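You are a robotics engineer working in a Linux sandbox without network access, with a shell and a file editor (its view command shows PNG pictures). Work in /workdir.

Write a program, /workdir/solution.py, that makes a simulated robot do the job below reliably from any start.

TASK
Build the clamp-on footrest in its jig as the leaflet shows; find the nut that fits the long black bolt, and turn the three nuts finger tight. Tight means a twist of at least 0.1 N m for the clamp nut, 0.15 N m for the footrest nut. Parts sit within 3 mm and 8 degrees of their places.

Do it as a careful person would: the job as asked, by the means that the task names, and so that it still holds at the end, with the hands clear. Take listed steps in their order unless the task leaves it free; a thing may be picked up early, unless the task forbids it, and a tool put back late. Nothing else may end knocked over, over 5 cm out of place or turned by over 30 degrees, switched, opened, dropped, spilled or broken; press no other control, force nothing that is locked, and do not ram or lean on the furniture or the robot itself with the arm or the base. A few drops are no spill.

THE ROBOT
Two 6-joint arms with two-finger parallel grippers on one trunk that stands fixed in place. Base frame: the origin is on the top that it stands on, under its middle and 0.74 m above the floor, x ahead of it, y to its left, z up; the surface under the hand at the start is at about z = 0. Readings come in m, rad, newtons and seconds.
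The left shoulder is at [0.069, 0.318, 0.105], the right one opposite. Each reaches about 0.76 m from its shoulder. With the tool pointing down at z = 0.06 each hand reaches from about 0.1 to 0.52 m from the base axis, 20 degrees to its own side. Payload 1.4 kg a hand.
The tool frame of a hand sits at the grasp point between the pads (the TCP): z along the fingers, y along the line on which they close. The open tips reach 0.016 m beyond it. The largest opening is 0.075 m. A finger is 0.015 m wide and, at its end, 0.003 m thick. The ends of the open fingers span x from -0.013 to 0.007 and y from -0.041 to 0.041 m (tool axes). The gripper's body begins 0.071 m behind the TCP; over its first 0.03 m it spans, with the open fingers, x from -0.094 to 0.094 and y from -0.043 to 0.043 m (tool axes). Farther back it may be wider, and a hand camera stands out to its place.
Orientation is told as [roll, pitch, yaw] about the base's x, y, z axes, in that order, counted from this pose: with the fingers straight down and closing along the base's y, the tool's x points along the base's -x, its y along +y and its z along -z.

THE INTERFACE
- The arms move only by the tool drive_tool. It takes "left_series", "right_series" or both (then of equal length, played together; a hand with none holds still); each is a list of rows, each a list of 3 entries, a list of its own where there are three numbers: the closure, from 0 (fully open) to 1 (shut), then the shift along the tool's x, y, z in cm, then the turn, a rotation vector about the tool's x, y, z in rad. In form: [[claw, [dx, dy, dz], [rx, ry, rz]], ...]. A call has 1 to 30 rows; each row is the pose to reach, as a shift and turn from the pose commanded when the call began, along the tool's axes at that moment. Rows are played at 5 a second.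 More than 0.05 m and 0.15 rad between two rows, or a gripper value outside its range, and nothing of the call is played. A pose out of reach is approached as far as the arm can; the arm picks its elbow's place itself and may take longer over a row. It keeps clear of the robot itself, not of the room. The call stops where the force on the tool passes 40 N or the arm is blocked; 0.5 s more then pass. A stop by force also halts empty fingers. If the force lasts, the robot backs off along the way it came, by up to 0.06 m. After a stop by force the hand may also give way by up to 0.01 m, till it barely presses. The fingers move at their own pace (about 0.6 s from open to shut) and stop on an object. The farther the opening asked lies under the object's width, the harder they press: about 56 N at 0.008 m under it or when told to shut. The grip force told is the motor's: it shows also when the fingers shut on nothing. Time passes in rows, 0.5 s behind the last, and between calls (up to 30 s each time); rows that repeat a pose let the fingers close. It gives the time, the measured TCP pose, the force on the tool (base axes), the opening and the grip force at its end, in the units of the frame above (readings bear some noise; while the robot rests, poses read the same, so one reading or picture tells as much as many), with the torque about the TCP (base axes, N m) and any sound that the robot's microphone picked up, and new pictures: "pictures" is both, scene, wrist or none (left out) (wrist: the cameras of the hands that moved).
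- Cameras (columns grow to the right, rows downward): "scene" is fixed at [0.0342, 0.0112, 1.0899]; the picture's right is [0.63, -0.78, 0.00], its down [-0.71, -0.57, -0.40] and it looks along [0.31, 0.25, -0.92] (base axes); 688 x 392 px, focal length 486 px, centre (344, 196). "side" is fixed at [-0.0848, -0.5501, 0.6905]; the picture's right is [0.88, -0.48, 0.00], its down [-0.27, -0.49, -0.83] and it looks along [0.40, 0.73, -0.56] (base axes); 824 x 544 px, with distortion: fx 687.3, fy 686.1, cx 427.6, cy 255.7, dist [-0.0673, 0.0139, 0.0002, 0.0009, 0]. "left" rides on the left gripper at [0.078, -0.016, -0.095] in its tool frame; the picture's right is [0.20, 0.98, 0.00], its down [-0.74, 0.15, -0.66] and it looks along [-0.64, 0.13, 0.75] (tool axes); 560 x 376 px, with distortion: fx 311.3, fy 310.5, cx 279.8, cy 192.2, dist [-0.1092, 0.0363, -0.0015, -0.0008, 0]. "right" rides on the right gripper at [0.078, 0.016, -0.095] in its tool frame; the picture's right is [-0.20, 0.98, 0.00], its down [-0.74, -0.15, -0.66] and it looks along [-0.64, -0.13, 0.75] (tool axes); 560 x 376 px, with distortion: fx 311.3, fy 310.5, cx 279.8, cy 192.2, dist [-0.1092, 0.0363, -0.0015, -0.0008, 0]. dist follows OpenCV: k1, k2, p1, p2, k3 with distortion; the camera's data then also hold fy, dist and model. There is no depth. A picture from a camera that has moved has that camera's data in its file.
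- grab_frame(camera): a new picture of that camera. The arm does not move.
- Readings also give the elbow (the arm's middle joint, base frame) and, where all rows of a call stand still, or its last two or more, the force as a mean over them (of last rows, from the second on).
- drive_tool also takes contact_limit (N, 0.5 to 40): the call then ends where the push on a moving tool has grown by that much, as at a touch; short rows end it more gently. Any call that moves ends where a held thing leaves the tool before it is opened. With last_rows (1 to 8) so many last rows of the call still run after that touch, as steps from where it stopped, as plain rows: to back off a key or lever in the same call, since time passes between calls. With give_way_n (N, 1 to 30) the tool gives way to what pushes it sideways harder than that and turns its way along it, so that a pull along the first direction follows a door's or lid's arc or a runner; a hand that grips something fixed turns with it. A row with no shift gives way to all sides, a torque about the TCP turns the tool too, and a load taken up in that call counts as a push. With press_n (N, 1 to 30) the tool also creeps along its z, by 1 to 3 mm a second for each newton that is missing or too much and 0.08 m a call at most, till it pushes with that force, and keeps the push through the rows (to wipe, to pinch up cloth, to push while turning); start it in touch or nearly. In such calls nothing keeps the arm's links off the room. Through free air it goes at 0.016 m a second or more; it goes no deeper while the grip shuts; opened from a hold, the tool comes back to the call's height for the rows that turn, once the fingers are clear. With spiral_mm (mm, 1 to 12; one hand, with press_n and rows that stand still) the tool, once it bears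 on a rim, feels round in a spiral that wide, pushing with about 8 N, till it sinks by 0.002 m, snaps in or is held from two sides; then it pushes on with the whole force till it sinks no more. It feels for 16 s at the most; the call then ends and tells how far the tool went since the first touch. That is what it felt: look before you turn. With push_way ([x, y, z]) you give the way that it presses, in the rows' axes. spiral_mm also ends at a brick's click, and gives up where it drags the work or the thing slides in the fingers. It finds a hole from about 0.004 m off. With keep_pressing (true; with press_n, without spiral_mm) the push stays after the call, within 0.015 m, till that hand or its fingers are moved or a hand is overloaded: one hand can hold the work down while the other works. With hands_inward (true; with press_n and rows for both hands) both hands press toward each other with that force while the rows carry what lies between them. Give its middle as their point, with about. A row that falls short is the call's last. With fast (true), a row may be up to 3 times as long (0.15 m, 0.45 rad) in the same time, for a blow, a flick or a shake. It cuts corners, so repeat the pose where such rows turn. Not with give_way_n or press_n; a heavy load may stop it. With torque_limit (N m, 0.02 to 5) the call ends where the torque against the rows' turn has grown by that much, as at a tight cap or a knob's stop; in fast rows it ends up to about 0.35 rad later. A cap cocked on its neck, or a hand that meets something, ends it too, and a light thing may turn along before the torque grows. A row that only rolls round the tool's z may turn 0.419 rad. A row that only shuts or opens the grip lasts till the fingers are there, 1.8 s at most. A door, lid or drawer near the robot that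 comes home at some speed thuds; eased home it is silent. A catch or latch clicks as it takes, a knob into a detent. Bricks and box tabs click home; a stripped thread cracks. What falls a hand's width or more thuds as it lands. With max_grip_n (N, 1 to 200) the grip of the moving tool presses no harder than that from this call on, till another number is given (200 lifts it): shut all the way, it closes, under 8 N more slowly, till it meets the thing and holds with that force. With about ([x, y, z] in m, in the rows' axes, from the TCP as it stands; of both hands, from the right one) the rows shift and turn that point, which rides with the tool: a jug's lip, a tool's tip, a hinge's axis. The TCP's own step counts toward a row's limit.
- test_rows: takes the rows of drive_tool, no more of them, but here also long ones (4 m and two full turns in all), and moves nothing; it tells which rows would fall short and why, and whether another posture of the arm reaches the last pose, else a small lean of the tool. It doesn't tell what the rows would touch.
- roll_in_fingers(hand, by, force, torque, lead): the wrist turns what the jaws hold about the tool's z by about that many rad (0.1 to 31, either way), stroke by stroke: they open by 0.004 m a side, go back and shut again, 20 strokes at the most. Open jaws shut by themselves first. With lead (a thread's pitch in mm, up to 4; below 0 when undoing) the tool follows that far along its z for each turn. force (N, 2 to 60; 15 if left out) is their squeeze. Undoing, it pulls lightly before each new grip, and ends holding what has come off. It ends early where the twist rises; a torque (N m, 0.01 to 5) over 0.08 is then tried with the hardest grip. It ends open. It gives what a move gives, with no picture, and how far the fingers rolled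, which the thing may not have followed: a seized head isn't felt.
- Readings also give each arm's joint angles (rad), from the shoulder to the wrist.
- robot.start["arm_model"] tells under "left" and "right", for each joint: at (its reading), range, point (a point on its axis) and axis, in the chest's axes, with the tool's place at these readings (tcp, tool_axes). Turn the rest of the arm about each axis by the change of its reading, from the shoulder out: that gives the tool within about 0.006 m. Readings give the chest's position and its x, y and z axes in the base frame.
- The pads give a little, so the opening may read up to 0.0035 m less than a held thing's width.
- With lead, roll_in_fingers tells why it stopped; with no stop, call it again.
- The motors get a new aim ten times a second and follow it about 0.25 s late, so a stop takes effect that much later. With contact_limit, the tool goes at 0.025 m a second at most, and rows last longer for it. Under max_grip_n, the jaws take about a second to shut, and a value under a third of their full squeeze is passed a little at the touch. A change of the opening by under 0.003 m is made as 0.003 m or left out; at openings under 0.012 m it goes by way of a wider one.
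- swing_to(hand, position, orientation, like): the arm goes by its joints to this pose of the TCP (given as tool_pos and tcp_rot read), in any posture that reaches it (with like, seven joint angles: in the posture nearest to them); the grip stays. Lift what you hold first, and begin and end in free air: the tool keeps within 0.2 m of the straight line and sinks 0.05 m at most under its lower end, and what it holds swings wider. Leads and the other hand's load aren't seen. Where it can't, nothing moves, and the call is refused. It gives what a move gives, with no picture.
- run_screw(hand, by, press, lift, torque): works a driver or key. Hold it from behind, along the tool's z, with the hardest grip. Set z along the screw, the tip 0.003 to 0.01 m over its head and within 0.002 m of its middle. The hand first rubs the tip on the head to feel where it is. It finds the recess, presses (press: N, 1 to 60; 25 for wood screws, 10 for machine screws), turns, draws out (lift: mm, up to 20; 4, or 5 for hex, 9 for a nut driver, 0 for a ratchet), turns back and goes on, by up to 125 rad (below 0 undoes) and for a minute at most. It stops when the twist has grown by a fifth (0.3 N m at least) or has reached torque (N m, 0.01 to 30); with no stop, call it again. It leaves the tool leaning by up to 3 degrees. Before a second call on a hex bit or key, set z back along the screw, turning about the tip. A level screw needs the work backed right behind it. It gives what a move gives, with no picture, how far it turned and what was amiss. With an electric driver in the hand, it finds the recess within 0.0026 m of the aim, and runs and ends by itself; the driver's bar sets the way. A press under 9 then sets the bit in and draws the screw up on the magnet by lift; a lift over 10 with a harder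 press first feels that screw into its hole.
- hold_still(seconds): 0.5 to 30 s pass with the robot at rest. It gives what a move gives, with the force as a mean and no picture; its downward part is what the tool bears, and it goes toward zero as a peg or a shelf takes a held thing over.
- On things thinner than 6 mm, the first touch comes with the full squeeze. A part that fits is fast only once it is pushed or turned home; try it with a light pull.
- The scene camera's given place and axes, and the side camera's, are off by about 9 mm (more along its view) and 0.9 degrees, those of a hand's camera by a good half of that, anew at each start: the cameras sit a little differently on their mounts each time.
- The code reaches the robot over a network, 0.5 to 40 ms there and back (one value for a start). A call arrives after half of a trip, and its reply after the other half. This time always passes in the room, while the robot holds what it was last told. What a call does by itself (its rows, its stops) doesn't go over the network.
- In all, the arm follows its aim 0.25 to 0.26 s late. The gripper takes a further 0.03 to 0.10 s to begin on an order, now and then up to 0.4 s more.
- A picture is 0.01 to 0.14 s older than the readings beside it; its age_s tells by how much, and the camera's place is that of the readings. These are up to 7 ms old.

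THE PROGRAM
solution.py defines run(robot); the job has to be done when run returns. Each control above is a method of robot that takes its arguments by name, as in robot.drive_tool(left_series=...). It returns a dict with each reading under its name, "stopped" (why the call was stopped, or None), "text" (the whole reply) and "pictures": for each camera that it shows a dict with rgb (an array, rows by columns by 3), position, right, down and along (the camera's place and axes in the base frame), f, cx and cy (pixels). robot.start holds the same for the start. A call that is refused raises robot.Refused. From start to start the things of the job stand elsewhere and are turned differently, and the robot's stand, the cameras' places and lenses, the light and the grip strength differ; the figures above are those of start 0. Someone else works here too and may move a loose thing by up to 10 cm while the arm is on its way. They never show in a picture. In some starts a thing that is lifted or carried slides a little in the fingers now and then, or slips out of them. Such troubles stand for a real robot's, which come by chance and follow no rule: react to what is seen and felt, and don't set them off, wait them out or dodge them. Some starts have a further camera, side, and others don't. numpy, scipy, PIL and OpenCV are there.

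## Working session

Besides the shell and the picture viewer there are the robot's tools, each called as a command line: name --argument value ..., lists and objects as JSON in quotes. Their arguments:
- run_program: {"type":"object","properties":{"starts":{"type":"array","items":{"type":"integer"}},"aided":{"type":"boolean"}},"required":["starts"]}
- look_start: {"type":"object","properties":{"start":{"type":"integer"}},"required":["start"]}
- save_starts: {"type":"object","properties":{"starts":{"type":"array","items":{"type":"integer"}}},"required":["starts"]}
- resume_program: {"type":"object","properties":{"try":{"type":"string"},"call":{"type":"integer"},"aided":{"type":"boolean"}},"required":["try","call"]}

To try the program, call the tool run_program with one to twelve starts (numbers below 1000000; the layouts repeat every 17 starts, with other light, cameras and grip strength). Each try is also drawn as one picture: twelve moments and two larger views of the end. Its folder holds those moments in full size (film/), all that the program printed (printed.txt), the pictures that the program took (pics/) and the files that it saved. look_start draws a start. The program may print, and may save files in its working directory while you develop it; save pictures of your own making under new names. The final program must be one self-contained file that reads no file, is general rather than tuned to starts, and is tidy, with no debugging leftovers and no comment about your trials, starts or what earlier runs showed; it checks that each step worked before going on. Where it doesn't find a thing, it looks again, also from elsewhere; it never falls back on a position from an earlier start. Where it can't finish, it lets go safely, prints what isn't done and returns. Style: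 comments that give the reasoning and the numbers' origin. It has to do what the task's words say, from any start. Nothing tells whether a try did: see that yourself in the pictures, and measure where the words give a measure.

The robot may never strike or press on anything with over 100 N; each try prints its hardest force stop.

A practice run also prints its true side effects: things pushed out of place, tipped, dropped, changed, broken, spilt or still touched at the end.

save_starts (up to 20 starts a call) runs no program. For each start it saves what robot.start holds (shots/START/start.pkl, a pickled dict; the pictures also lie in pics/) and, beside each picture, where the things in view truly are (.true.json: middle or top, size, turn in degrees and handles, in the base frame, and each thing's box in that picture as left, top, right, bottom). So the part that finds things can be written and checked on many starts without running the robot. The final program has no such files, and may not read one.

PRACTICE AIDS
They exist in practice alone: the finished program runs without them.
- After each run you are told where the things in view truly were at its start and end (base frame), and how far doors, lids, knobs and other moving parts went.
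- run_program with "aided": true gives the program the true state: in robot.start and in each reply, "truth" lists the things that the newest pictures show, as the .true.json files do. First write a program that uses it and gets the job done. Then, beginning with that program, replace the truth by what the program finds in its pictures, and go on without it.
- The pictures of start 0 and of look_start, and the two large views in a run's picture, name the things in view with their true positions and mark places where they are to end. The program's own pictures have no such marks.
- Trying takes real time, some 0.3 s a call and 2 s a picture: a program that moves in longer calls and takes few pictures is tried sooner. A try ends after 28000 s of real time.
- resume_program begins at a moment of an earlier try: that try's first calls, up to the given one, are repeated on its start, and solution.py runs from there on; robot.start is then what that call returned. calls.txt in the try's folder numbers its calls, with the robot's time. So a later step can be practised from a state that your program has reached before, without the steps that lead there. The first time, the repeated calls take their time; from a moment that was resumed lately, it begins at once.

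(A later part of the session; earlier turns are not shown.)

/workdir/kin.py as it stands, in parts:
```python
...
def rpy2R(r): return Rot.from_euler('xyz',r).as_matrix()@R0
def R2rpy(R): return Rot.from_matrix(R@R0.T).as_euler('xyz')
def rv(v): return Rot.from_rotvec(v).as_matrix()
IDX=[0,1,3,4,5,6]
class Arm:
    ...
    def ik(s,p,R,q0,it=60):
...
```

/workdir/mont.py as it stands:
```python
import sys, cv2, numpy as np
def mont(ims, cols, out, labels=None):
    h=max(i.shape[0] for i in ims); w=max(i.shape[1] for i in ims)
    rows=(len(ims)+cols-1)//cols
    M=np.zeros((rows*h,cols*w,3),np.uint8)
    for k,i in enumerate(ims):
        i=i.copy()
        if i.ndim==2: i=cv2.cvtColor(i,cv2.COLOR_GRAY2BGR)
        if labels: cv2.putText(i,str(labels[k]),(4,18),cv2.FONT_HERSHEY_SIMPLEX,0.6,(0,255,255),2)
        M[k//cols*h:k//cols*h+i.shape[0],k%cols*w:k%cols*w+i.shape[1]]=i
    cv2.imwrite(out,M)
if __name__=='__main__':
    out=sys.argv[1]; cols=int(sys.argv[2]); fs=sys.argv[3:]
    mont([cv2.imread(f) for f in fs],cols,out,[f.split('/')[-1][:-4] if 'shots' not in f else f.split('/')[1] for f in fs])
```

run_program --starts '[2]'

```text
start 2: the program ran to its end; ended at 11 s after 25 calls; force stops 0; side effects: none; picture: runs/002_start2/film.png
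truly, at the start (base frame, m): clamp u-bolt middle [0.233, 0.285, 0.033], turned -90.0 degrees; long black footrest bolt middle [0.251, 0.389, 0.053], turned -72.0 degrees; crash bar tube middle [0.416, 0.323, 0.014], turned -4.0 degrees; clamp saddle middle [0.466, 0.082, 0.007], turned -88.0 degrees; footrest bracket middle [0.231, 0.045, 0.009], turned -79.0 degrees; footrest rubber middle [0.177, 0.221, 0.036], turned -83.0 degrees; footrest washer middle [0.435, -0.028, 0.002], turned -62.0 degrees; clamp nut middle [0.274, 0.21, 0.006], turned 7.0 degrees; clamp nut middle [0.165, -0.003, 0.006], turned 143.0 degrees; footrest nut middle [0.434, -0.106, 0.007], turned 32.0 degrees; large bezel middle [0.343, -0.285, 0.007], turned -90.0 degrees; small bezel middle [0.338, -0.203, 0.007], turned -90.0 degrees; speedometer middle [0.25, -0.29, 0.013], turned -90.0 degrees; fuel gauge middle [0.25, -0.211, 0.013], turned -90.0 degrees; warning bulb middle [0.223, -0.366, 0.016], turned -90.0 degrees; warning bulb middle [0.223, -0.408, 0.016], turned -90.0 degrees
truly, at the end (base frame, m): clamp u-bolt middle [0.233, 0.285, 0.033], turned -90.0 degrees; long black footrest bolt middle [0.251, 0.389, 0.053], turned -72.0 degrees; crash bar tube middle [0.416, 0.323, 0.014], turned -4.0 degrees; clamp saddle middle [0.466, 0.082, 0.007], turned -88.0 degrees; footrest bracket middle [0.231, 0.045, 0.009], turned -79.0 degrees; footrest rubber middle [0.177, 0.221, 0.036], turned -83.0 degrees; footrest washer middle [0.435, -0.028, 0.002], turned -62.0 degrees; clamp nut middle [0.274, 0.21, 0.006], turned 7.0 degrees; clamp nut middle [0.165, -0.003, 0.006], turned 143.0 degrees; footrest nut middle [0.434, -0.106, 0.007], turned 32.0 degrees; large bezel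 middle [0.343, -0.285, 0.007], turned -90.0 degrees; small bezel middle [0.338, -0.203, 0.007], turned -90.0 degrees; speedometer middle [0.25, -0.29, 0.013], turned -90.0 degrees; fuel gauge middle [0.25, -0.211, 0.013], turned -90.0 degrees; warning bulb middle [0.223, -0.366, 0.016], turned -90.0 degrees; warning bulb middle [0.223, -0.408, 0.016], turned -90.0 degrees
lbow: [0.17, 0.208, 0.3378]
right_tool_pos: [0.3981, -0.2946, 0.1217]
right_tcp_rot: [0.011, 0.021, -0.007]
right_force: [0.0, -0.1, -0.1]
right_moment: [0.0, 0.02, -0.02]
right_width: 0.075
right_grip_force: 0.0
right_joint angles: [0.009, 0.452, 0.0, 1.285, 1.426, 1.56, 0.014]
right_elbow: [0.195, -0.299, 0.3417]
chest position: [-0.0002, -0.0, 0.1048]
chest axes: [[1.0, 0.0, 0.0], [0.0, 1.0, 0.0], [0.0, 0.0, 1.0]]
cmd (0.3, 0.3, 0.13) (0, 0, 0) 
 time: 10.7
left_tool_pos: [0.3039, 0.3001, 0.1309]
left_tcp_rot: [0.009, -0.008, 0.014]
left_force: [1.1, -0.7, 0.7]
left_moment: [0.02, -0.05, 0.05]
left_width: 0.075
left_grip_force: 0.1
left_joint angles: [0.002, 0.051, 0.0, 1.747, 1.333, 1.58, 0.017]
left_elbow: [0.093, 0.2999, 0.3689]
right_tool_pos: [0.3981, -0.2944, 0.1217]
right_tcp_rot: [0.011, 0.021, -0.005]
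right_force: [0.0, -0.1, -0.2]
right_moment: [0.02, 0.01, -0.03]
right_width: 0.075
right_grip_force: 0.0
right_joint angles: [0.009, 0.452, 0.0, 1.285, 1.426, 1.56, 0.014]
right_elbow: [0.195, -0.299, 0.3417]
chest position: [-0.0002, -0.0, 0.1048]
chest axes: [[1.0, 0.0001, 0.0], [-0.0001, 1.0, 0.0], [0.0, 0.0, 1.0]]
{'stopped': None, 'text': 'taken', 'taken': '', 'pictures': {'scene': {'position': array([ 0.175 , -0.0355,  1.0228]), 'right': array([ 0.9641, -0.2656,  0.    ]), 'down': array([-0.2637, -0.9573, -0.1188]), 'along': array([ 0.0315,  0.1145, -0.9929]), 'f': 468.2, 'cx': 344.0, 'cy': 196.0, 'age_s': 0.135, 'rgb': array([[[138, 150, 163],
        [138, 149, 160],
        [138, 149, 161],
        ...,
        [134, 140, 139],
        [134, 140, 138],
        [133, 138, 137]],

       [[139, 150, 162],
        [137, 149, 160],
        [138, 149, 161],
        ...,
        [134, 140, 138],
        [134, 140, 139],
        [135, 141, 140]],

       [[139, 150, 162],
        [137, 149, 160],
        [138, 148, 161],
        ...,
        [133, 139, 138],
        [135, 141, 139],
        [135, 141, 139]],

       ...,

       [[233, 248, 255],
        [232, 248, 255],
        [233, 248, 255],
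        ...,
        [150, 149, 147],
        [114, 114, 112],
        [ 61,  62,  61]],

       [[233, 249, 255],
        [233, 248, 255],
        [233, 248, 255],
        ...,
        [ 75,  75,  73],
        [ 62,  62,  61],
        [ 45,  45,  44]],

       [[235, 251, 255],
        [233, 249, 255],
        [234, 249, 255],
        ...,
        [101, 101,  99],
        [ 85,  85,  84],
        [ 67,  68,  67]]], shape=(392, 688, 3), dtype=uint8)}}}
```

```bash
cd /workdir; ls runs/002_start2 runs/002_start2/*/; cat runs/002_start2/calls.txt; grep -E "cmd|refused|left_tool|left_tcp|^/|time" runs/002_start2/printed.txt; python3 mont.py v/a.png 3 runs/002_start2/pics/*left.png
```

```text
runs/002_start2:
calls.txt
film
film.png
pics
printed.txt
solution.py

runs/002_start2/film/:
00_0s.png
01_0s.png
02_6s.png
03_6s.png
04_6s.png
05_11s.png
06_11s.png
07_11s.png
08_11s.png
09_11s.png
10_11s.png
11_11s.png

runs/002_start2/pics/:
000_left.json
000_left.png
000_right.json
000_right.png
000_scene.json
000_scene.png
000_side.json
000_side.png
002_left.json
002_left.png
004_left.json
004_left.png
006_left.json
006_left.png
008_left.json
008_left.png
010_left.json
010_left.png
013_left.json
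013_left.png
015_left.json
015_left.png
017_left.json
017_left.png
019_left.json
019_left.png
021_left.json
021_left.png
023_left.json
023_left.png
026_left.json
026_left.png
027_scene.json
027_scene.png
1 1.1 s swing_to
2 1.1 s grab_frame
3 1.9 s swing_to
4 1.9 s grab_frame
5 2.8 s swing_to
6 2.8 s grab_frame
7 3.7 s swing_to
8 3.7 s grab_frame
9 4.7 s swing_to
10 4.7 s grab_frame
11 5.6 s swing_to
12 5.6 s grab_frame
13 6.5 s swing_to
14 6.5 s grab_frame
15 7.7 s swing_to
16 7.7 s grab_frame
17 7.7 s grab_frame
18 8.7 s swing_to
19 8.7 s grab_frame
20 9.5 s swing_to
21 9.5 s grab_frame
22 10.7 s swing_to
23 10.7 s grab_frame
24 10.7 s grab_frame
/workdir/runs/002_start2 ['Refused', 'start']
cmd (0.42, 0.27, 0.25) (0, -0.7, 0) 
 time: 1.1
left_tool_pos: [0.4138, 0.2712, 0.2605]
left_tcp_rot: [-0.005, -0.71, -0.014]
cmd (0.46, 0.26, 0.27) (0, -0.8, 0) 
 time: 1.9
left_tool_pos: [0.4516, 0.2619, 0.2639]
left_tcp_rot: [0.003, -0.769, -0.012]
cmd (0.46, 0.17, 0.27) (0, -0.8, -0.15) 
 time: 2.8
left_tool_pos: [0.4546, 0.1678, 0.2655]
left_tcp_rot: [0.0, -0.784, -0.178]
cmd (0.46, 0.06, 0.27) (0, -0.8, -0.25) 
 time: 3.7
left_tool_pos: [0.4584, 0.0543, 0.2675]
left_tcp_rot: [-0.016, -0.805, -0.276]
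cmd (0.45, 0.06, 0.19) (0, -0.8, -0.25) 
 time: 4.7
left_tool_pos: [0.4453, 0.0645, 0.173]
left_tcp_rot: [0.03, -0.73, -0.279]
cmd (0.45, 0.17, 0.19) (0, -0.8, -0.15) 
 time: 5.6
left_tool_pos: [0.4503, 0.1742, 0.191]
left_tcp_rot: [0.012, -0.79, -0.124]
cmd (0.45, 0.27, 0.19) (0, -0.8, 0) 
 time: 6.5
left_tool_pos: [0.4504, 0.2735, 0.1892]
left_tcp_rot: [0.009, -0.789, 0.025]
cmd (0.4, 0.12, 0.12) (0, 0, -0.3) 
 time: 7.7
left_tool_pos: [0.4057, 0.1174, 0.1172]
left_tcp_rot: [-0.002, -0.033, -0.318]
refused (0.4, 0.12, 0.08) (0, 0.2, -0.3) it found no way there; nothing moved
cmd (0.36, 0.12, 0.1) (0, 0.0, -0.3) 
 time: 8.7
left_tool_pos: [0.358, 0.1244, 0.097]
left_tcp_rot: [0.009, 0.037, -0.309]
cmd (0.33, 0.07, 0.1) (0, 0.0, -0.6) 
 time: 9.5
left_tool_pos: [0.3265, 0.0693, 0.1016]
left_tcp_rot: [-0.003, -0.002, -0.585]
cmd (0.3, 0.3, 0.13) (0, 0, 0) 
 time: 10.7
left_tool_pos: [0.3039, 0.3001, 0.1309]
left_tcp_rot: [0.009, -0.008, 0.014]
```

View /workdir/v/a.png

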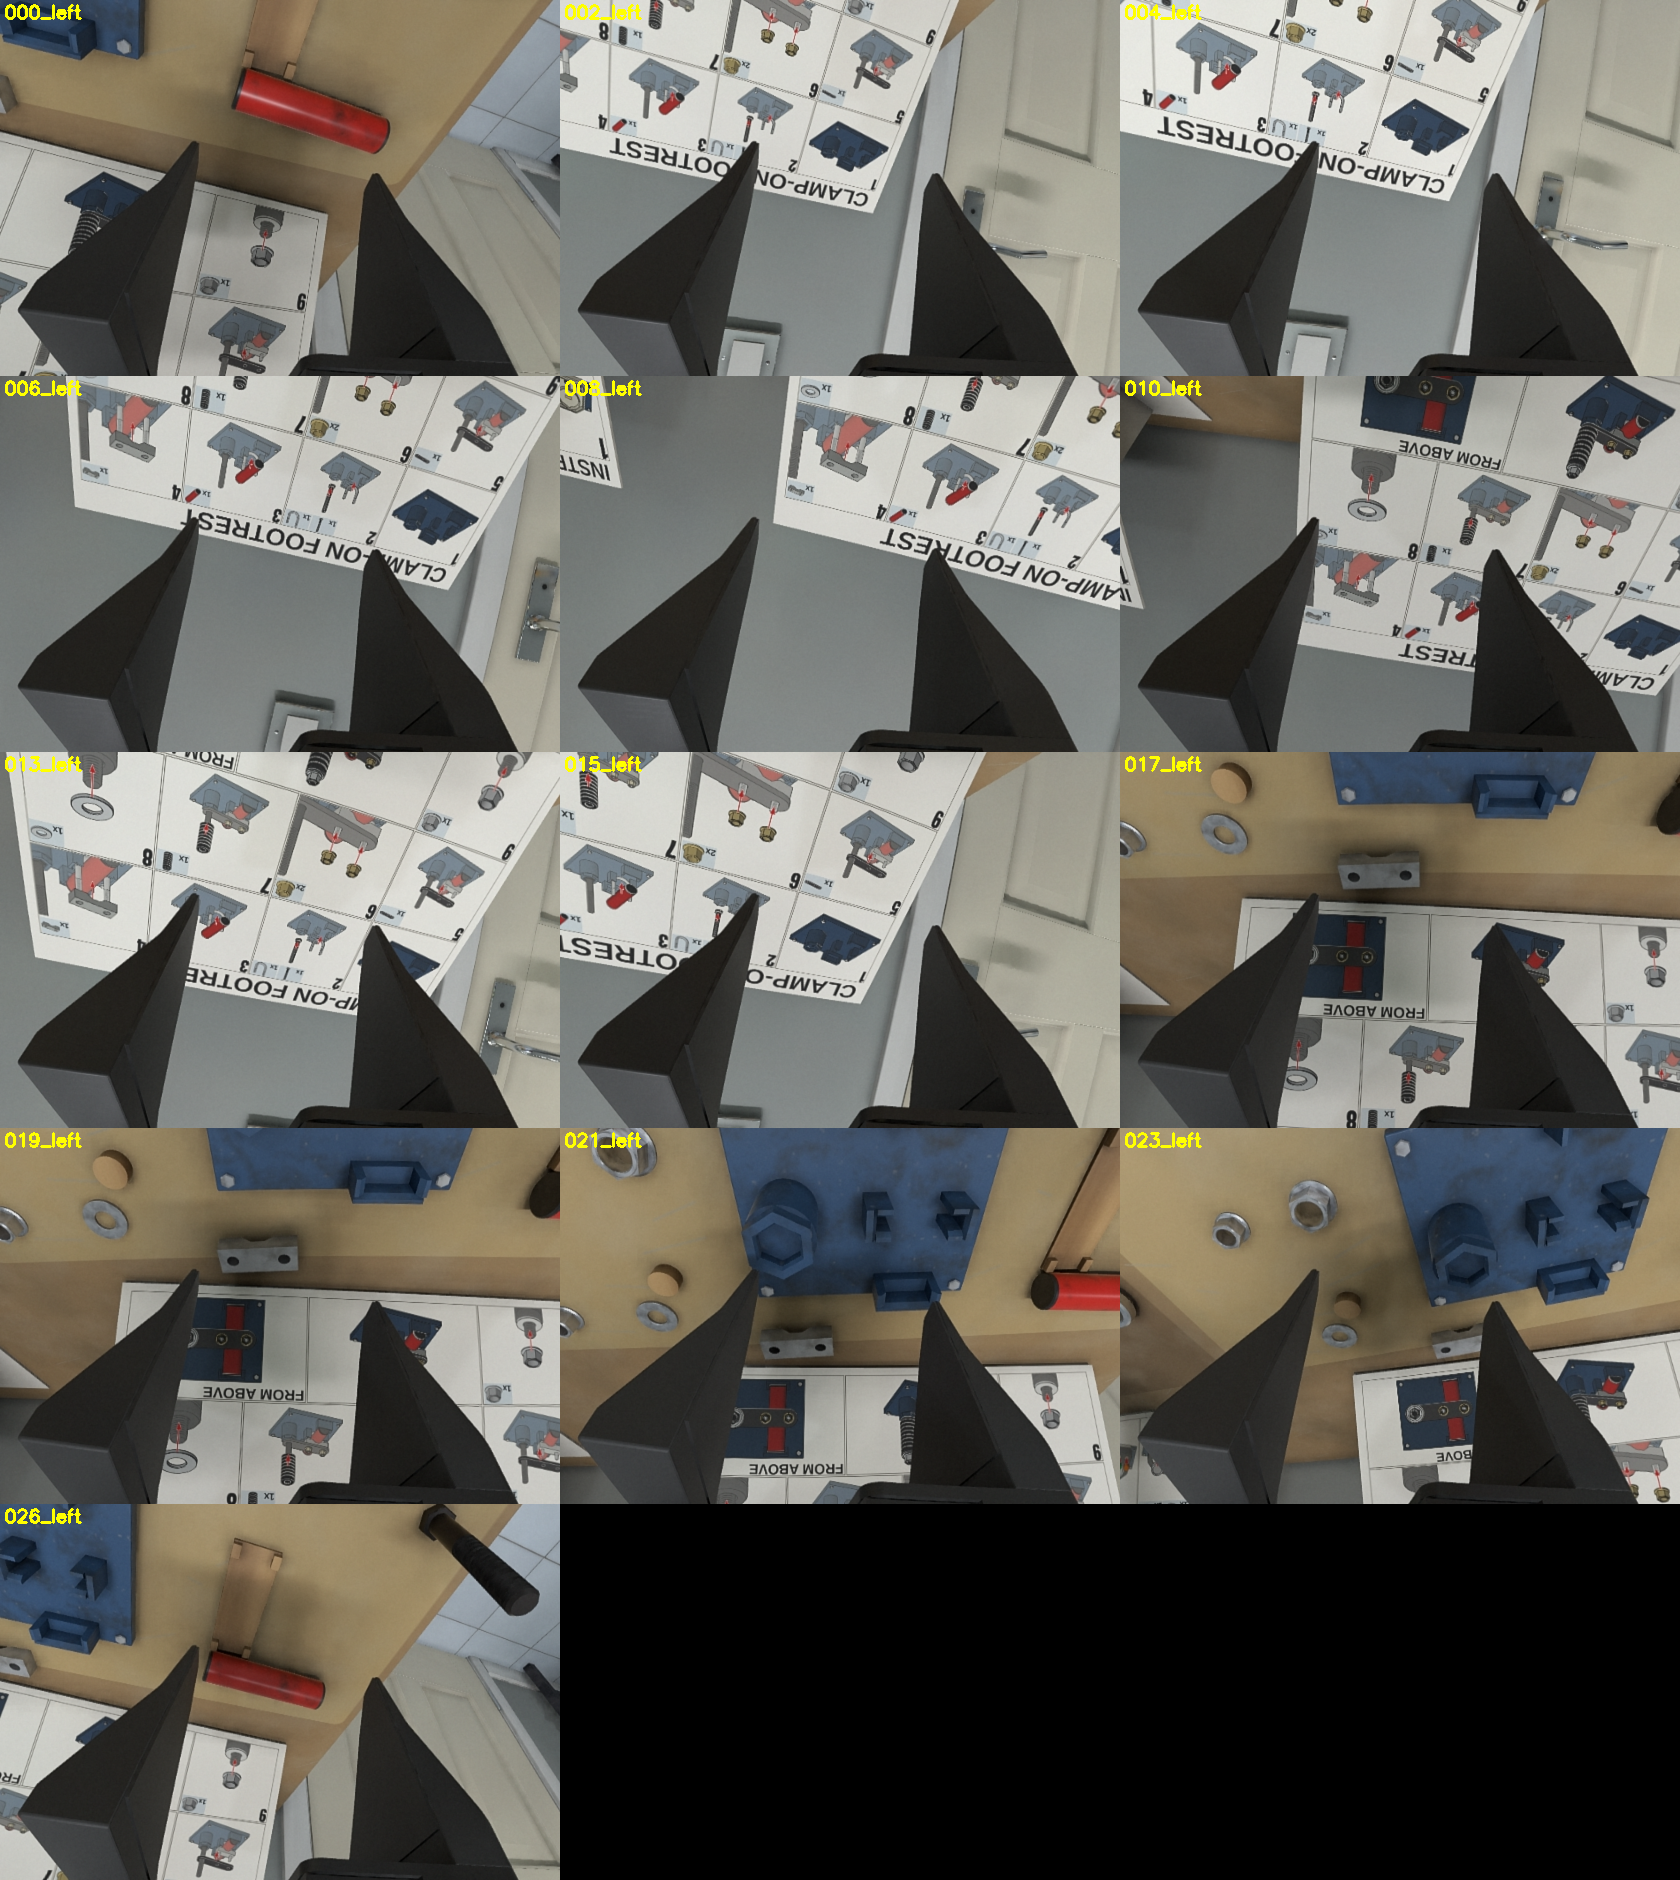

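```bash
cd /workdir; python3 -c "
import cv2
from mont import mont
P='runs/002_start2/pics/'
ims=[]
for f in ['006','010','013','015']:
    i=cv2.imread(P+f+'_left.png')[:260]
    i=cv2.rotate(i,cv2.ROTATE_180); ims.append(cv2.resize(i,None,fx=1.8,fy=1.8,interpolation=cv2.INTER_CUBIC))
mont(ims,2,'v/a.png')
"
```

```text
(no output)
```

View /workdir/v/a.png

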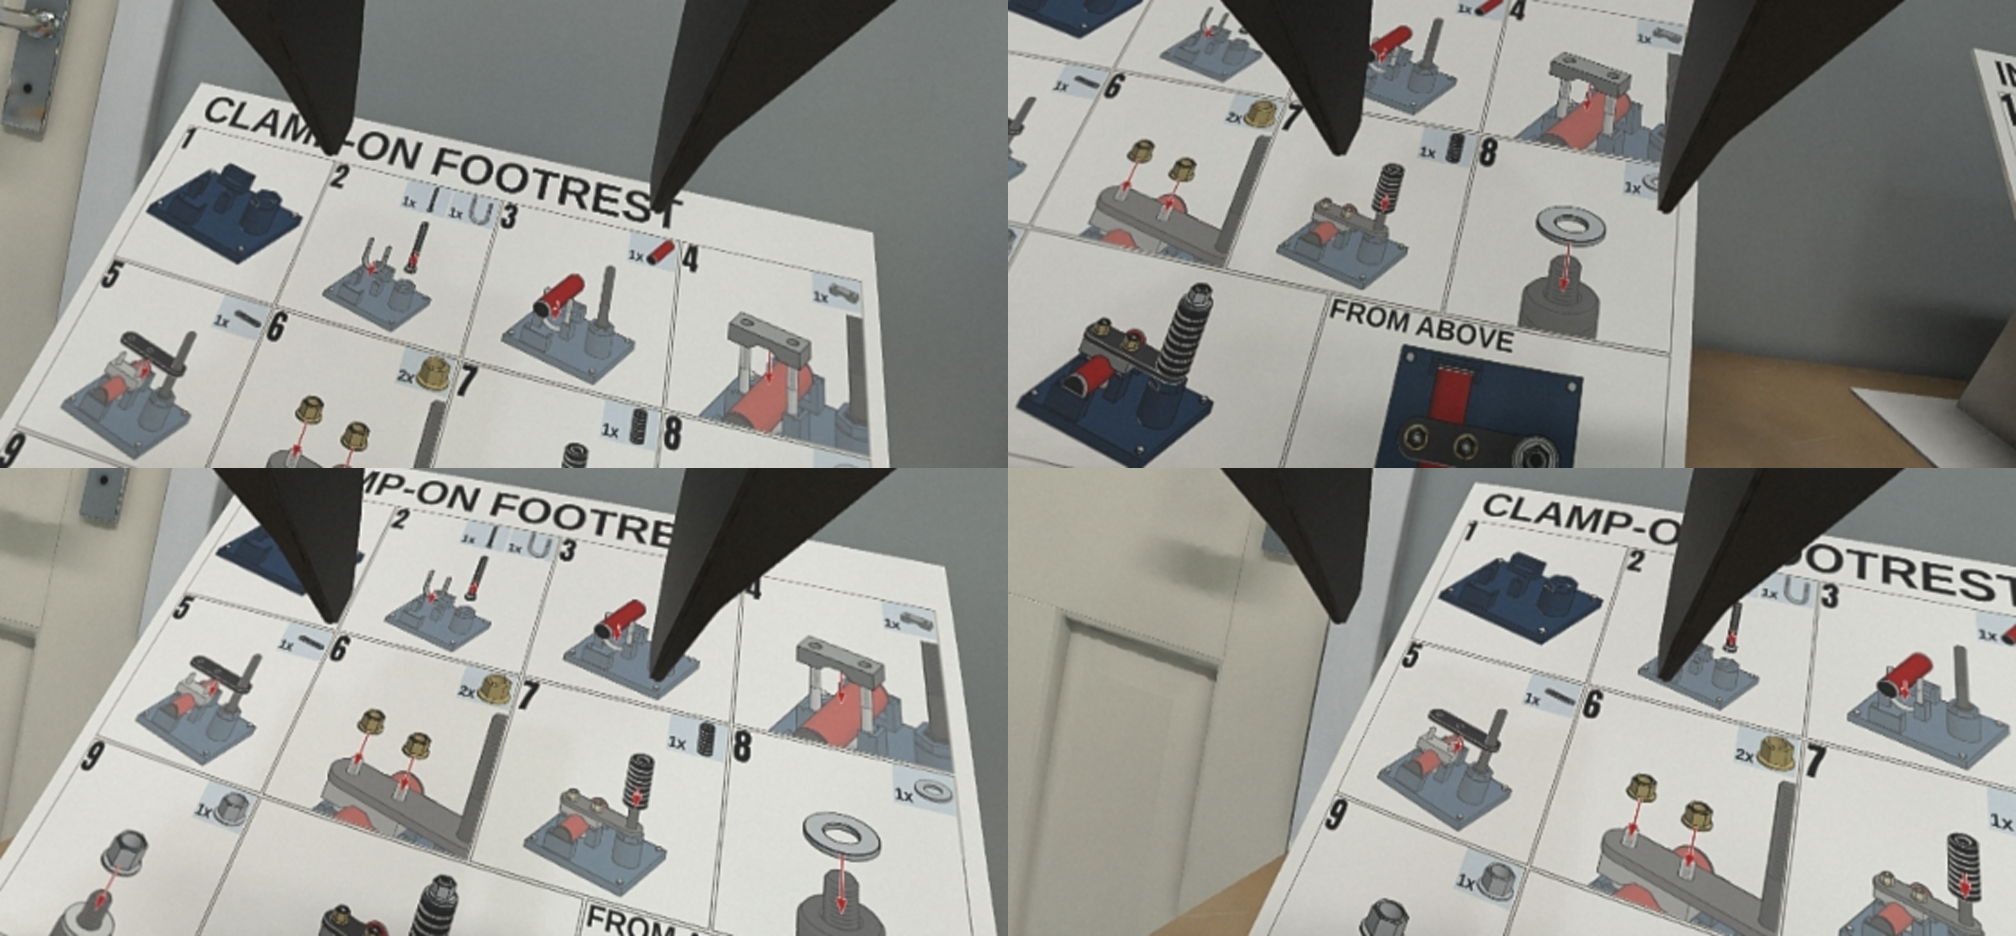

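View /workdir/runs/002_start2/film.png

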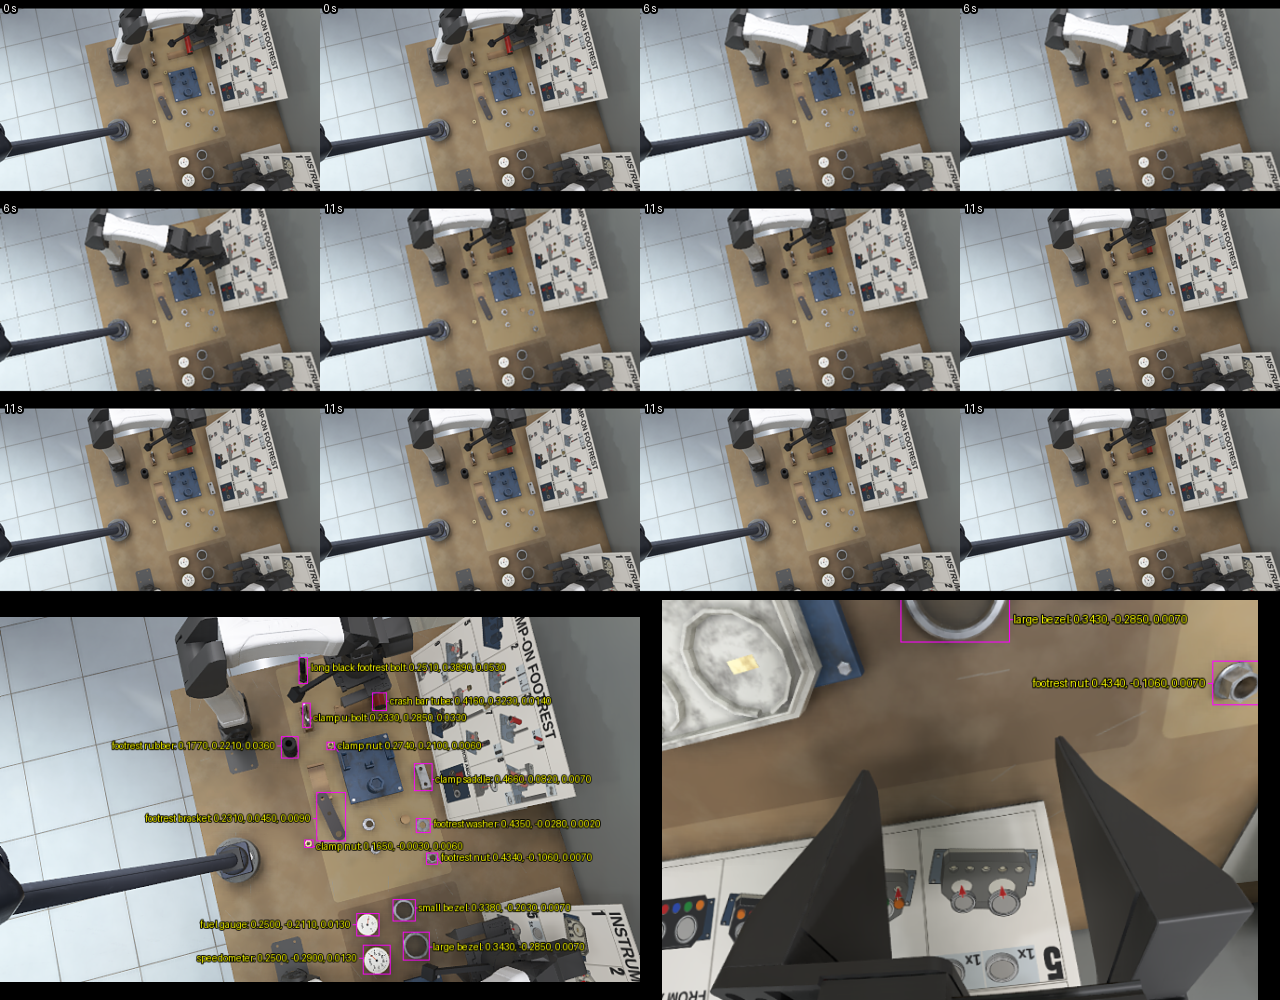

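```bash
cd /workdir; cat > dev.py <<'E'
import pickle,time,numpy as np
from kin import *
class Log:
    """records every call and reply"""
    def __init__(s,robot):
        s.r=robot; s.start=robot.start; s.Refused=robot.Refused; s.f=open('log.pkl','wb'); s.n=0
        pickle.dump(('start',{},robot.start),s.f); s.f.flush()
    def __getattr__(s,name):
        def f(**k):
            t=time.time()
            s.n+=1
            r=getattr(s.r,name)(**k)
            r2=dict(r); r2['_real']=time.time()-t; r2['_n']=s.n
            pickle.dump((name,k,r2),s.f); s.f.flush()
            return r
        return f
    def note(s,tag,**k): pickle.dump(('note:'+tag,k,{}),s.f); s.f.flush()
def load(p):
    L=[]
    with open(p+'/log.pkl','rb') as f:
        while True:
            try: L.append(pickle.load(f))
            except EOFError: break
    return L
class H:
    def __init__(s,robot,hand):
        s.r=robot; s.h=hand; s.arm=Arm(robot.start,hand); s.last=robot.start; s.claw=0; s.cp=None
    @property
    def p(s): return np.array(s.last[s.h+'_tool_pos'])
    @property
    def R(s): return rpy2R(s.last[s.h+'_tcp_rot'])
    @property
    def q(s): return np.array(s.last[s.h+'_joint angles'])[IDX]
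    def swing(s,p,R):
        s.last=s.r.swing_to(hand=s.h,position=[float(x) for x in p],orientation=[float(x) for x in R2rpy(R)]); s.cp=np.array(p,float); s.cR=R
        s.r.note('cmd',p=s.cp,R=s.cR)
    def path(s,poses,**k):
        rows=[[s.claw,(100*s.cR.T@(p-s.cp)).tolist(),Rot.from_matrix(s.cR.T@R).as_rotvec().tolist()] for p,R in poses]
        s.last=s.r.drive_tool(**{s.h+'_series':rows},**k); s.cp=np.array(poses[-1][0],float); s.cR=poses[-1][1]
        s.r.note('cmd',p=s.cp,R=s.cR)
        return s.last
    def go(s,p,R,step=0.03,astep=0.12,hold=0,**k):
        p=np.array(p,float); w=Rot.from_matrix(R@s.cR.T).as_rotvec()
        n=min(30-hold,int(max(1,np.ceil(np.linalg.norm(p-s.cp)/step),np.ceil(np.linalg.norm(w)/astep))))
        return s.path([(s.cp+(p-s.cp)*i/n,rv(w*i/n)@s.cR) for i in range(1,n+1)]+[(p,R)]*hold,**k)
    def look(s): return s.r.grab_frame(camera=s.h)['pictures'][s.h]
E
cat > solution.py <<'E'
import sys,os,time
sys.path.insert(0,'/workdir')
import numpy as np
from dev import *
def run(robot):
    robot=Log(robot)
    h=H(robot,'left')
    J=np.array([0.335,0.125,0.02])
    h.swing((0.38,0.15,0.14),rpy2R([0,-0.2,-0.4]))
    rng=np.random.default_rng(0)
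    camp=np.array([0.078,-0.016,-0.095]); al=np.array([-0.64,0.13,0.75]); dn=np.array([-0.74,0.15,-0.66])
    d=al-0.27*dn; d/=np.linalg.norm(d)
    n=0; poses=[]
    while n<30:
        R=rpy2R([rng.uniform(-0.3,0.3),rng.uniform(-0.5,0.3),rng.uniform(-2.2,1.2)])
        dist=rng.uniform(0.17,0.3)
        p=J-R@d*dist-R@camp
        q,e,er=h.arm.ik(p,R,h.q)
        if e>1e-3 or er>1e-3 or p[2]<0.085 or p[0]>0.43 or p[1]>0.25 or p[0]<0.25: continue
        poses.append((R2rpy(R)[2],p,R)); n+=1
    poses.sort(key=lambda a:a[0])
    for _,p,R in poses:
        try: h.go(p,R)
        except robot.Refused as e: print(e); continue
        h.look()
    # friction: small steps
    R=rpy2R([0,0,-0.5]); p0=np.array([0.33,0.12,0.11])
    h.go(p0,R); h.look()
    for ax in range(3):
        for v in [2,4,6,8,10,8,6,4,2,0,-2,-4,-6,-8,-10,-5,0]:
            p=p0.copy(); p[ax]+=v/1000
            h.go(p,R)
            print(ax,v,np.round((h.p-p0)*1000,1),np.round(np.degrees(R2rpy(h.R)-R2rpy(R)),2),h.last['left_force'])
            if v in(10,-10): h.look()
    robot.hold_still(seconds=2)
    h.go((0.4,0.17,0.19),rpy2R([0,-0.8,-0.15]))
    for c in [0,0.25,0.5,0.75,0.9,1.0]:
        h.claw=c; h.go(h.cp,h.cR); h.look(); print(c,h.last['left_width'],h.last['left_grip_force'])
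    print(h.last['text'])
E
```

```text
(no output)
```

run_program --starts '[2]'

```text
start 2: the program ran to its end; ended at 91 s after 134 calls; force stops 0; side effects: none; picture: runs/003_start2/film.png
truly, at the start (base frame, m): clamp u-bolt middle [0.233, 0.285, 0.033], turned -90.0 degrees; long black footrest bolt middle [0.251, 0.389, 0.053], turned -72.0 degrees; crash bar tube middle [0.416, 0.323, 0.014], turned -4.0 degrees; clamp saddle middle [0.466, 0.082, 0.007], turned -88.0 degrees; footrest bracket middle [0.231, 0.045, 0.009], turned -79.0 degrees; footrest rubber middle [0.177, 0.221, 0.036], turned -83.0 degrees; footrest washer middle [0.435, -0.028, 0.002], turned -62.0 degrees; clamp nut middle [0.274, 0.21, 0.006], turned 7.0 degrees; clamp nut middle [0.165, -0.003, 0.006], turned 143.0 degrees; footrest nut middle [0.434, -0.106, 0.007], turned 32.0 degrees; large bezel middle [0.343, -0.285, 0.007], turned -90.0 degrees; small bezel middle [0.338, -0.203, 0.007], turned -90.0 degrees; speedometer middle [0.25, -0.29, 0.013], turned -90.0 degrees; fuel gauge middle [0.25, -0.211, 0.013], turned -90.0 degrees; warning bulb middle [0.223, -0.366, 0.016], turned -90.0 degrees; warning bulb middle [0.223, -0.408, 0.016], turned -90.0 degrees
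truly, at the end (base frame, m): clamp u-bolt middle [0.233, 0.285, 0.033], turned -90.0 degrees; long black footrest bolt middle [0.251, 0.389, 0.053], turned -72.0 degrees; crash bar tube middle [0.416, 0.323, 0.014], turned -4.0 degrees; clamp saddle middle [0.466, 0.082, 0.007], turned -88.0 degrees; footrest bracket middle [0.231, 0.045, 0.009], turned -79.0 degrees; footrest rubber middle [0.177, 0.221, 0.036], turned -83.0 degrees; footrest washer middle [0.435, -0.028, 0.002], turned -62.0 degrees; clamp nut middle [0.274, 0.21, 0.006], turned 7.0 degrees; clamp nut middle [0.165, -0.003, 0.006], turned 143.0 degrees; footrest nut middle [0.434, -0.106, 0.007], turned 32.0 degrees; large bezel middle [0.343, -0.285, 0.007], turned -90.0 degrees; small bezel middle [0.338, -0.203, 0.007], turned -90.0 degrees; speedometer middle [0.25, -0.29, 0.013], turned -90.0 degrees; fuel gauge middle [0.25, -0.211, 0.013], turned -90.0 degrees; warning bulb middle [0.223, -0.366, 0.016], turned -90.0 degrees; warning bulb middle [0.223, -0.408, 0.016], turned -90.0 degrees
[-3.   4.2 -1.3] [-0.4   0.57 -0.06] [0.6, -1.1, 0.1]
1 2 [-3.2  3.8 -1.2] [-0.4   0.63 -0.17] [-1.0, 0.1, -1.4]
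1 0 [-3.6  3.3 -1.2] [-0.4   0.63 -0.17] [-1.9, 1.7, -1.8]
1 -2 [-3.7  0.9 -0.4] [-0.52  0.29 -0.17] [-2.7, 3.2, -1.6]
1 -4 [-2.2 -1.1  1.7] [-0.46 -0.17 -0.11] [-3.7, 2.5, -1.6]
1 -6 [-2.4 -4.2  1.8] [-0.46 -0.29 -0.23] [-3.7, 3.2, -2.2]
1 -8 [-1.5 -6.6  1.9] [-0.52 -0.46 -0.23] [-3.9, 4.1, -3.0]
1 -10 [-1.1 -9.1  1.2] [-0.52 -0.4  -0.23] [-4.1, 3.9, -1.8]
1 -5 [-0.4 -8.   1. ] [-0.52 -0.52 -0.06] [0.2, 0.5, 0.4]
1 0 [-0.1 -5.8 -0.2] [-0.52 -0.23  0.17] [2.7, -2.4, 0.7]
2 2 [ 0.  -5.6 -0.1] [-0.52 -0.17  0.06] [1.0, -2.0, -0.2]
2 4 [-0.4 -5.1  0.3] [-0.52  0.    0.06] [-1.3, -0.2, -0.5]
2 6 [-2.  -4.2  0.7] [-0.4   0.4   0.06] [-0.8, -0.6, -1.4]
2 8 [-3.4 -3.   1. ] [-0.4   0.8   0.06] [-1.1, -0.1, -1.8]
2 10 [-2.5 -3.7  4.1] [-0.4   0.63  0.17] [-1.4, 1.1, -1.1]
2 8 [-2.7 -3.5  4.1] [-0.4   0.63  0.17] [-0.2, -0.8, -0.5]
2 6 [-2.7 -3.5  4.1] [-0.4   0.63  0.17] [1.8, -2.9, 0.9]
2 4 [-2.3 -3.4  4. ] [-0.4   0.52  0.06] [1.9, -2.5, 1.1]
2 2 [-2.5 -3.1  2.1] [-0.4   0.63  0.06] [2.9, -2.5, 1.3]
2 0 [-2.4 -3.2  0. ] [-0.4   0.63  0.06] [2.7, -3.1, 1.2]
2 -2 [-2.9 -3.  -2.1] [-0.4   0.63  0.06] [1.7, -2.0, 2.7]
2 -4 [-2.1 -3.3 -3.1] [-0.4   0.52  0.06] [2.6, -2.2, 1.2]
2 -6 [-2.9 -3.  -5.6] [-0.4   0.57  0.17] [1.7, -2.4, 1.4]
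2 -8 [-2.8 -2.7 -7.9] [-0.4   0.57  0.17] [2.8, -2.2, 1.4]
2 -10 [-1.8 -3.6 -8.6] [-0.4   0.29  0.11] [2.3, -1.9, 0.6]
2 -5 [-1.5 -3.6 -8.5] [-0.4   0.29  0.11] [-0.3, -1.3, -0.5]
2 0 [-3.6 -2.3 -7.9] [-0.4   0.92  0.11] [-1.3, -0.2, -2.5]
0 0.075 0.1
0.25 0.0561 0.1
0.5 0.037 0.0
0.75 0.0189 0.0
0.9 0.0079 0.1
1.0 0.0 38.9
time: 90.8
left_tool_pos: [0.4, 0.1686, 0.1884]
left_tcp_rot: [0.009, -0.782, -0.164]
left_force: [1.6, -1.0, 1.8]
left_mean force: [2.18, -1.62, 2.48]
left_moment: [0.08, 0.05, -0.01]
left_width: 0.0
left_grip_force: 38.9
left_joint angles: [0.436, -0.155, 0.0, 1.866, 0.668, 1.77, 0.195]
left_elbow: [0.041, 0.309, 0.366]
right_tool_pos: [0.3981, -0.2947, 0.1217]
right_tcp_rot: [0.01, 0.021, -0.007]
right_force: [-0.4, 0.4, 0.5]
right_mean force: [0.09, 0.14, 0.01]
right_moment: [-0.01, 0.01, -0.02]
right_width: 0.075
right_grip_force: 0.1
right_joint angles: [0.009, 0.452, 0.0, 1.285, 1.426, 1.56, 0.014]
right_elbow: [0.195, -0.299, 0.3417]
left joints allow a turn about the tool's z of: [2.269, -1.92]
chest position: [-0.0002, -0.0, 0.1048]
chest axes: [[1.0, 0.0, 0.0], [0.0, 1.0, 0.0], [0.0, 0.0, 1.0]]
```

```bash
cd /workdir; ls runs
```

```text
002_start2
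003_start2
```

```bash
cd /workdir; cat > t.py <<'E'
from dev import *
import cv2
from mont import mont
L=load('runs/003_start2')
a=Arm(L[0][2],'left')
np.set_printoptions(precision=1,suppress=True,linewidth=200)
last=None;qp=None;ims=[];qcp=None
for name,k,r in L:
    if name=='grab_frame': ims.append(r['pictures']['left']['rgb'][...,::-1])
    if 'left_joint angles' in r: last=r
    if name=='note:cmd':
        q=np.array(last['left_joint angles'])[IDX]
        qc,_,_=a.ik(k['p'],k['R'],q)
        if qp is not None and (last['_n']<30 or 60<last['_n']<125):
            p,R,Jc=a.jac(q)
            tau=Jc.T@np.r_[last['left_force'],last['left_moment']]
            print(last['_n'],'dqc',np.round((qc-qcp)*1000).astype(int),'err',np.round((q-qc)*1000).astype(int),'tau',np.round(tau*100).astype(int))
        qp=q;qcp=qc
print(np.mean([r['_real'] for n,k,r in L if n=='grab_frame']),np.mean([r['_real'] for n,k,r in L if n=='drive_tool']))
mont(ims[0:30:4]+ims[-4::3][:1],3,'v/a.png')
E
python3 t.py
```

```text
2 dqc [  343    -8   137   151   144 -1412] err [ -5  21 -12  -8 -17  29] tau [  18  -35 -155 -118    8  -17]
4 dqc [-466  -62  -11   55 -492 -222] err [  5   8   6 -14  33  22] tau [ 7 37 26 -7 -2  0]
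6 dqc [  78 -458  456 -352  108  338] err [ -8   8 -19  39 -20 -30] tau [-27 -21 -63 -35  20 -12]
8 dqc [ 226  393 -398  244  225  339] err [ -5 -14  32 -49 -22 -30] tau [-22  61 106  43   1   5]
10 dqc [ -73 -413  314 -147  -37  211] err [ 10   3 -12  23   9 -16] tau [ 13 -36 -84 -35  -1  -8]
12 dqc [ 186  344 -163  -16  184  217] err [ -5 -14  31  -1 -22 -25] tau [-29  46 112  66   6  -3]
14 dqc [ 22 -27  33 -24  31  59] err [ -6  10   0   7 -17 -22] tau [  -9  -18 -108  -79   14  -17]
16 dqc [  52 -125 -114  250   32  205] err [ -3   6  16 -28 -12 -26] tau [-45  33  36  -6  19  -9]
18 dqc [-369  212 -237  135 -356  -33] err [  7 -10  17 -24  27  16] tau [ 41  40 134  83 -22  15]
20 dqc [  83 -188  191 -127   79  243] err [ -4  12 -22  28 -19 -33] tau [   6  -43 -120  -62   -9   -3]
22 dqc [-118  452 -218    1 -143    6] err [  7 -14  22   3  21   1] tau [ 41  72 160  96   0  -1]
24 dqc [ 356 -256   99   35  398  374] err [ -1   8   8 -23 -35 -31] tau [ 13  -8 -72 -65  -2   1]
26 dqc [-332 -320  465 -414 -343 -148] err [13  8 -8 26 28 19] tau [   6  -30 -100  -58  -11   11]
28 dqc [ 226  212 -152   53  311  249] err [ -3 -15  27 -29 -30 -26] tau [  8  63 135  65  -6  -4]
62 dqc [  207   572  -383    95   201 -1486] err [ -5 -17  15  -1 -14  28] tau [-10  68 165 107   3   2]
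64 dqc [-3  7 -9  3  0 -3] err [ -2 -19  20  -4  -9  10] tau [ -6  38 142 107   0   1]
65 dqc [ -3   7 -10   3   0  -3] err [  0 -19  20  -7  -9   9] tau [ -8  44 150 107  -1   4]
66 dqc [ -3   7 -10   3   0  -3] err [  1 -20  21  -7  -9   9] tau [ 13  39 152 118 -10   4]
67 dqc [ -3   7 -10   3   0  -3] err [  3 -24  28 -10  -9  11] tau [-17  35 147 115   6  -2]
68 dqc [ -3   7 -10   3   0  -3] err [  4 -19  23 -13  -9   9] tau [ -9  67 151  94   1   3]
70 dqc [ 3 -7 10 -3  0  3] err [  1 -14  14 -10  -9   6] tau [ 1 38 68 36 -3  1]
71 dqc [ 3 -7 10 -3  0  3] err [ 1 -7  5 -7 -9  4] tau [ 24 -23  -8   7 -15   3]
72 dqc [ 3 -7 10 -3  0  3] err [ 0  0 -3 -7 -9  1] tau [ -8 -28 -45 -22   2   0]
73 dqc [ 3 -7 10 -3  0  3] err [-3  6 -8 -4 -9 -2] tau [ -13  -41 -107  -75    3    1]
74 dqc [ 3 -7  9 -3  0  3] err [-5 13 -6 -1 -9 -5] tau [ -19  -49 -139  -95    5   -3]
75 dqc [ 3 -7  9 -3  0  3] err [ -8  17 -10   1  -9  -8] tau [  -3  -30 -157 -130   -7    2]
76 dqc [ 3 -7  9 -3  0  3] err [ -7  22 -15   2  -9 -10] tau [  -4  -46 -138  -99   -3    0]
77 dqc [ 3 -7  9 -2  0  3] err [ -7  22 -11   4  -9  -9] tau [ -13  -39 -137 -102    5   -8]
78 dqc [ 3 -7  9 -2  0  3] err [ -8  21 -10   7  -9 -10] tau [  -3  -49 -153 -108    1   -5]
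79 dqc [ 3 -7  9 -2  0  3] err [ -4  20 -12   8  -9  -8] tau [  17  -55 -123  -71  -11   -3]
81 dqc [ -8  17 -23   6   0  -8] err [ 1  4  9  3 -9  1] tau [  6 -10 -32 -21  -6   4]
82 dqc [ -7  17 -23   6   0  -7] err [  6 -10  20  -1  -9   9] tau [ 46  61 125  71 -24   6]
83 dqc [-5 -4  6 -2  0 -5] err [ 8 -6 14  0 -9 11] tau [ 31  25  30  10 -20   7]
84 dqc [-5 -4  6 -2  0 -5] err [ 8 -2  8  2 -9 11] tau [ 18   3   1  -4 -14   3]
85 dqc [-5 -4  6 -2  0 -5] err [ 8  3  2  2 -9 10] tau [ -1   8 -48 -55  -5   2]
86 dqc [-5 -4  6 -2  0 -5] err [10  7 -4  3 -9 11] tau [  27  -31 -101  -72  -19    9]
87 dqc [-5 -4  6 -2  0 -5] err [11 11 -6  5 -9 12] tau [  10  -46 -129  -85  -15    9]
89 dqc [ 5  4 -6  2  0  5] err [ 6  7 -2  3 -9  7] tau [-15 -27 -82 -56   3   1]
90 dqc [ 5  4 -6  2  0  5] err [ 2  3  4  2 -9  5] tau [ 14   6 -38 -42 -10   2]
91 dqc [ 5  4 -6  2  0  5] err [ 1 -2 10  0 -9  0] tau [ 16  -1 -27 -24 -15   6]
92 dqc [ 5  4 -6  2  0  5] err [-2 -6 16 -2 -9 -5] tau [ 15  43  52  16 -11   2]
93 dqc [ 5  4 -6  2  0  5] err [ -5 -10  22  -3  -9  -7] tau [-10  53  99  52   6  -5]
94 dqc [ 5  4 -6  2  0  5] err [ -4 -15  23  -3  -9  -9] tau [-32  48 132  91  20 -12]
95 dqc [ 5  5 -6  2  0  5] err [ -5 -19  20  -5  -9  -9] tau [  5  47 142 102   0  -7]
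96 dqc [ 4  5 -6  2  0  4] err [ -5 -19  18  -6  -9  -7] tau [-12  63 162 107   8 -11]
97 dqc [ 4  5 -6  2  0  4] err [ -3 -18  17  -8  -9  -8] tau [-35  87 194 119  17 -10]
98 dqc [ 4  5 -6  2  0  4] err [ -5 -14  15  -8  -9  -7] tau [-23  47 166 122  15 -11]
100 dqc [-11 -11  16  -5   0 -11] err [ 5 -5 -1 -6 -9  5] tau [-19 -15  -9   2   8   0]
101 dqc [-11 -11  16  -4   0 -11] err [  9   7 -10  -1  -9  12] tau [  10  -21 -102  -84  -13    9]
102 dqc [ 0  0 -8  8  0  0] err [ 9  7 -3 -9 -9 12] tau [ 30   5 -44 -49 -23  11]
103 dqc [ 0  0 -8  8  0  0] err [  9   6   5 -13  -9  10] tau [ 23   9  28  16 -19   9]
104 dqc [ 0  0 -8  8  0  0] err [  9   6  13 -14  -9  10] tau [ 27  40  35  -1 -15   8]
105 dqc [ 0  0 -8  8  0  0] err [  9   6  21 -15  -9  10] tau [ 21  52  55  10 -14   5]
106 dqc [ 0  0 -8  8  0  0] err [  9   6  17 -15  -9  10] tau [-10  32  64  37   1   5]
108 dqc [ 0  0  8 -8  0  0] err [ 9  6  8 -5 -9 10] tau [ 22  15   4  -9 -16   6]
109 dqc [ 0  0  8 -8  0  0] err [ 8  6  0  1 -9 10] tau [ 41 -18 -85 -64 -32  11]
110 dqc [ 0  0  8 -8  0  0] err [ 8  6 -8  9 -9  9] tau [ 26 -29 -91 -64 -24  12]
111 dqc [ 0  0  8 -8  0  0] err [ 8  7 -7 10 -9  9] tau [  11  -32 -112  -80   -8    7]
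112 dqc [ 0  0  8 -8  0  0] err [ 8  7 -8 10 -9  9] tau [  30  -29 -114  -84  -21    9]
113 dqc [ 0  0  8 -8  0  0] err [ 8  6 -5 11 -9  9] tau [  20  -75 -111  -42  -14    6]
114 dqc [ 0  0  8 -8  0  0] err [  8   6 -12  12  -9   9] tau [   7  -36 -107  -75   -5    7]
115 dqc [ 0  0  8 -8  0  0] err [ 8  6 -6 10 -9  9] tau [ 27 -36 -90 -53 -19  12]
116 dqc [ 0  0  8 -8  0  0] err [ 8  6 -6 11 -9  9] tau [   4  -40 -113  -75   -7    6]
117 dqc [ 0  0  8 -8  0  0] err [  8   6 -11  10  -9   9] tau [  7 -16 -83 -65  -9   5]
119 dqc [  0  -1 -19  20   0   0] err [ 8  6  7 -9 -7  9] tau [ 38  18   1 -11 -20   8]
120 dqc [  0   0 -20  20   0   0] err [  8   7  25 -17  -9   9] tau [ 28  70  69   5 -19   4]
122 dqc [-144 -544  443 -679  202  123] err [  9  15 -21  38  -9  -8] tau [  23  -34 -101  -60  -14    2]
123 dqc [0 0 0 0 0 0] err [  9  15 -20  22   0  -6] tau [  32  -58 -151  -91  -14    2]
0.4534975983375727 0.5468921366702305
```

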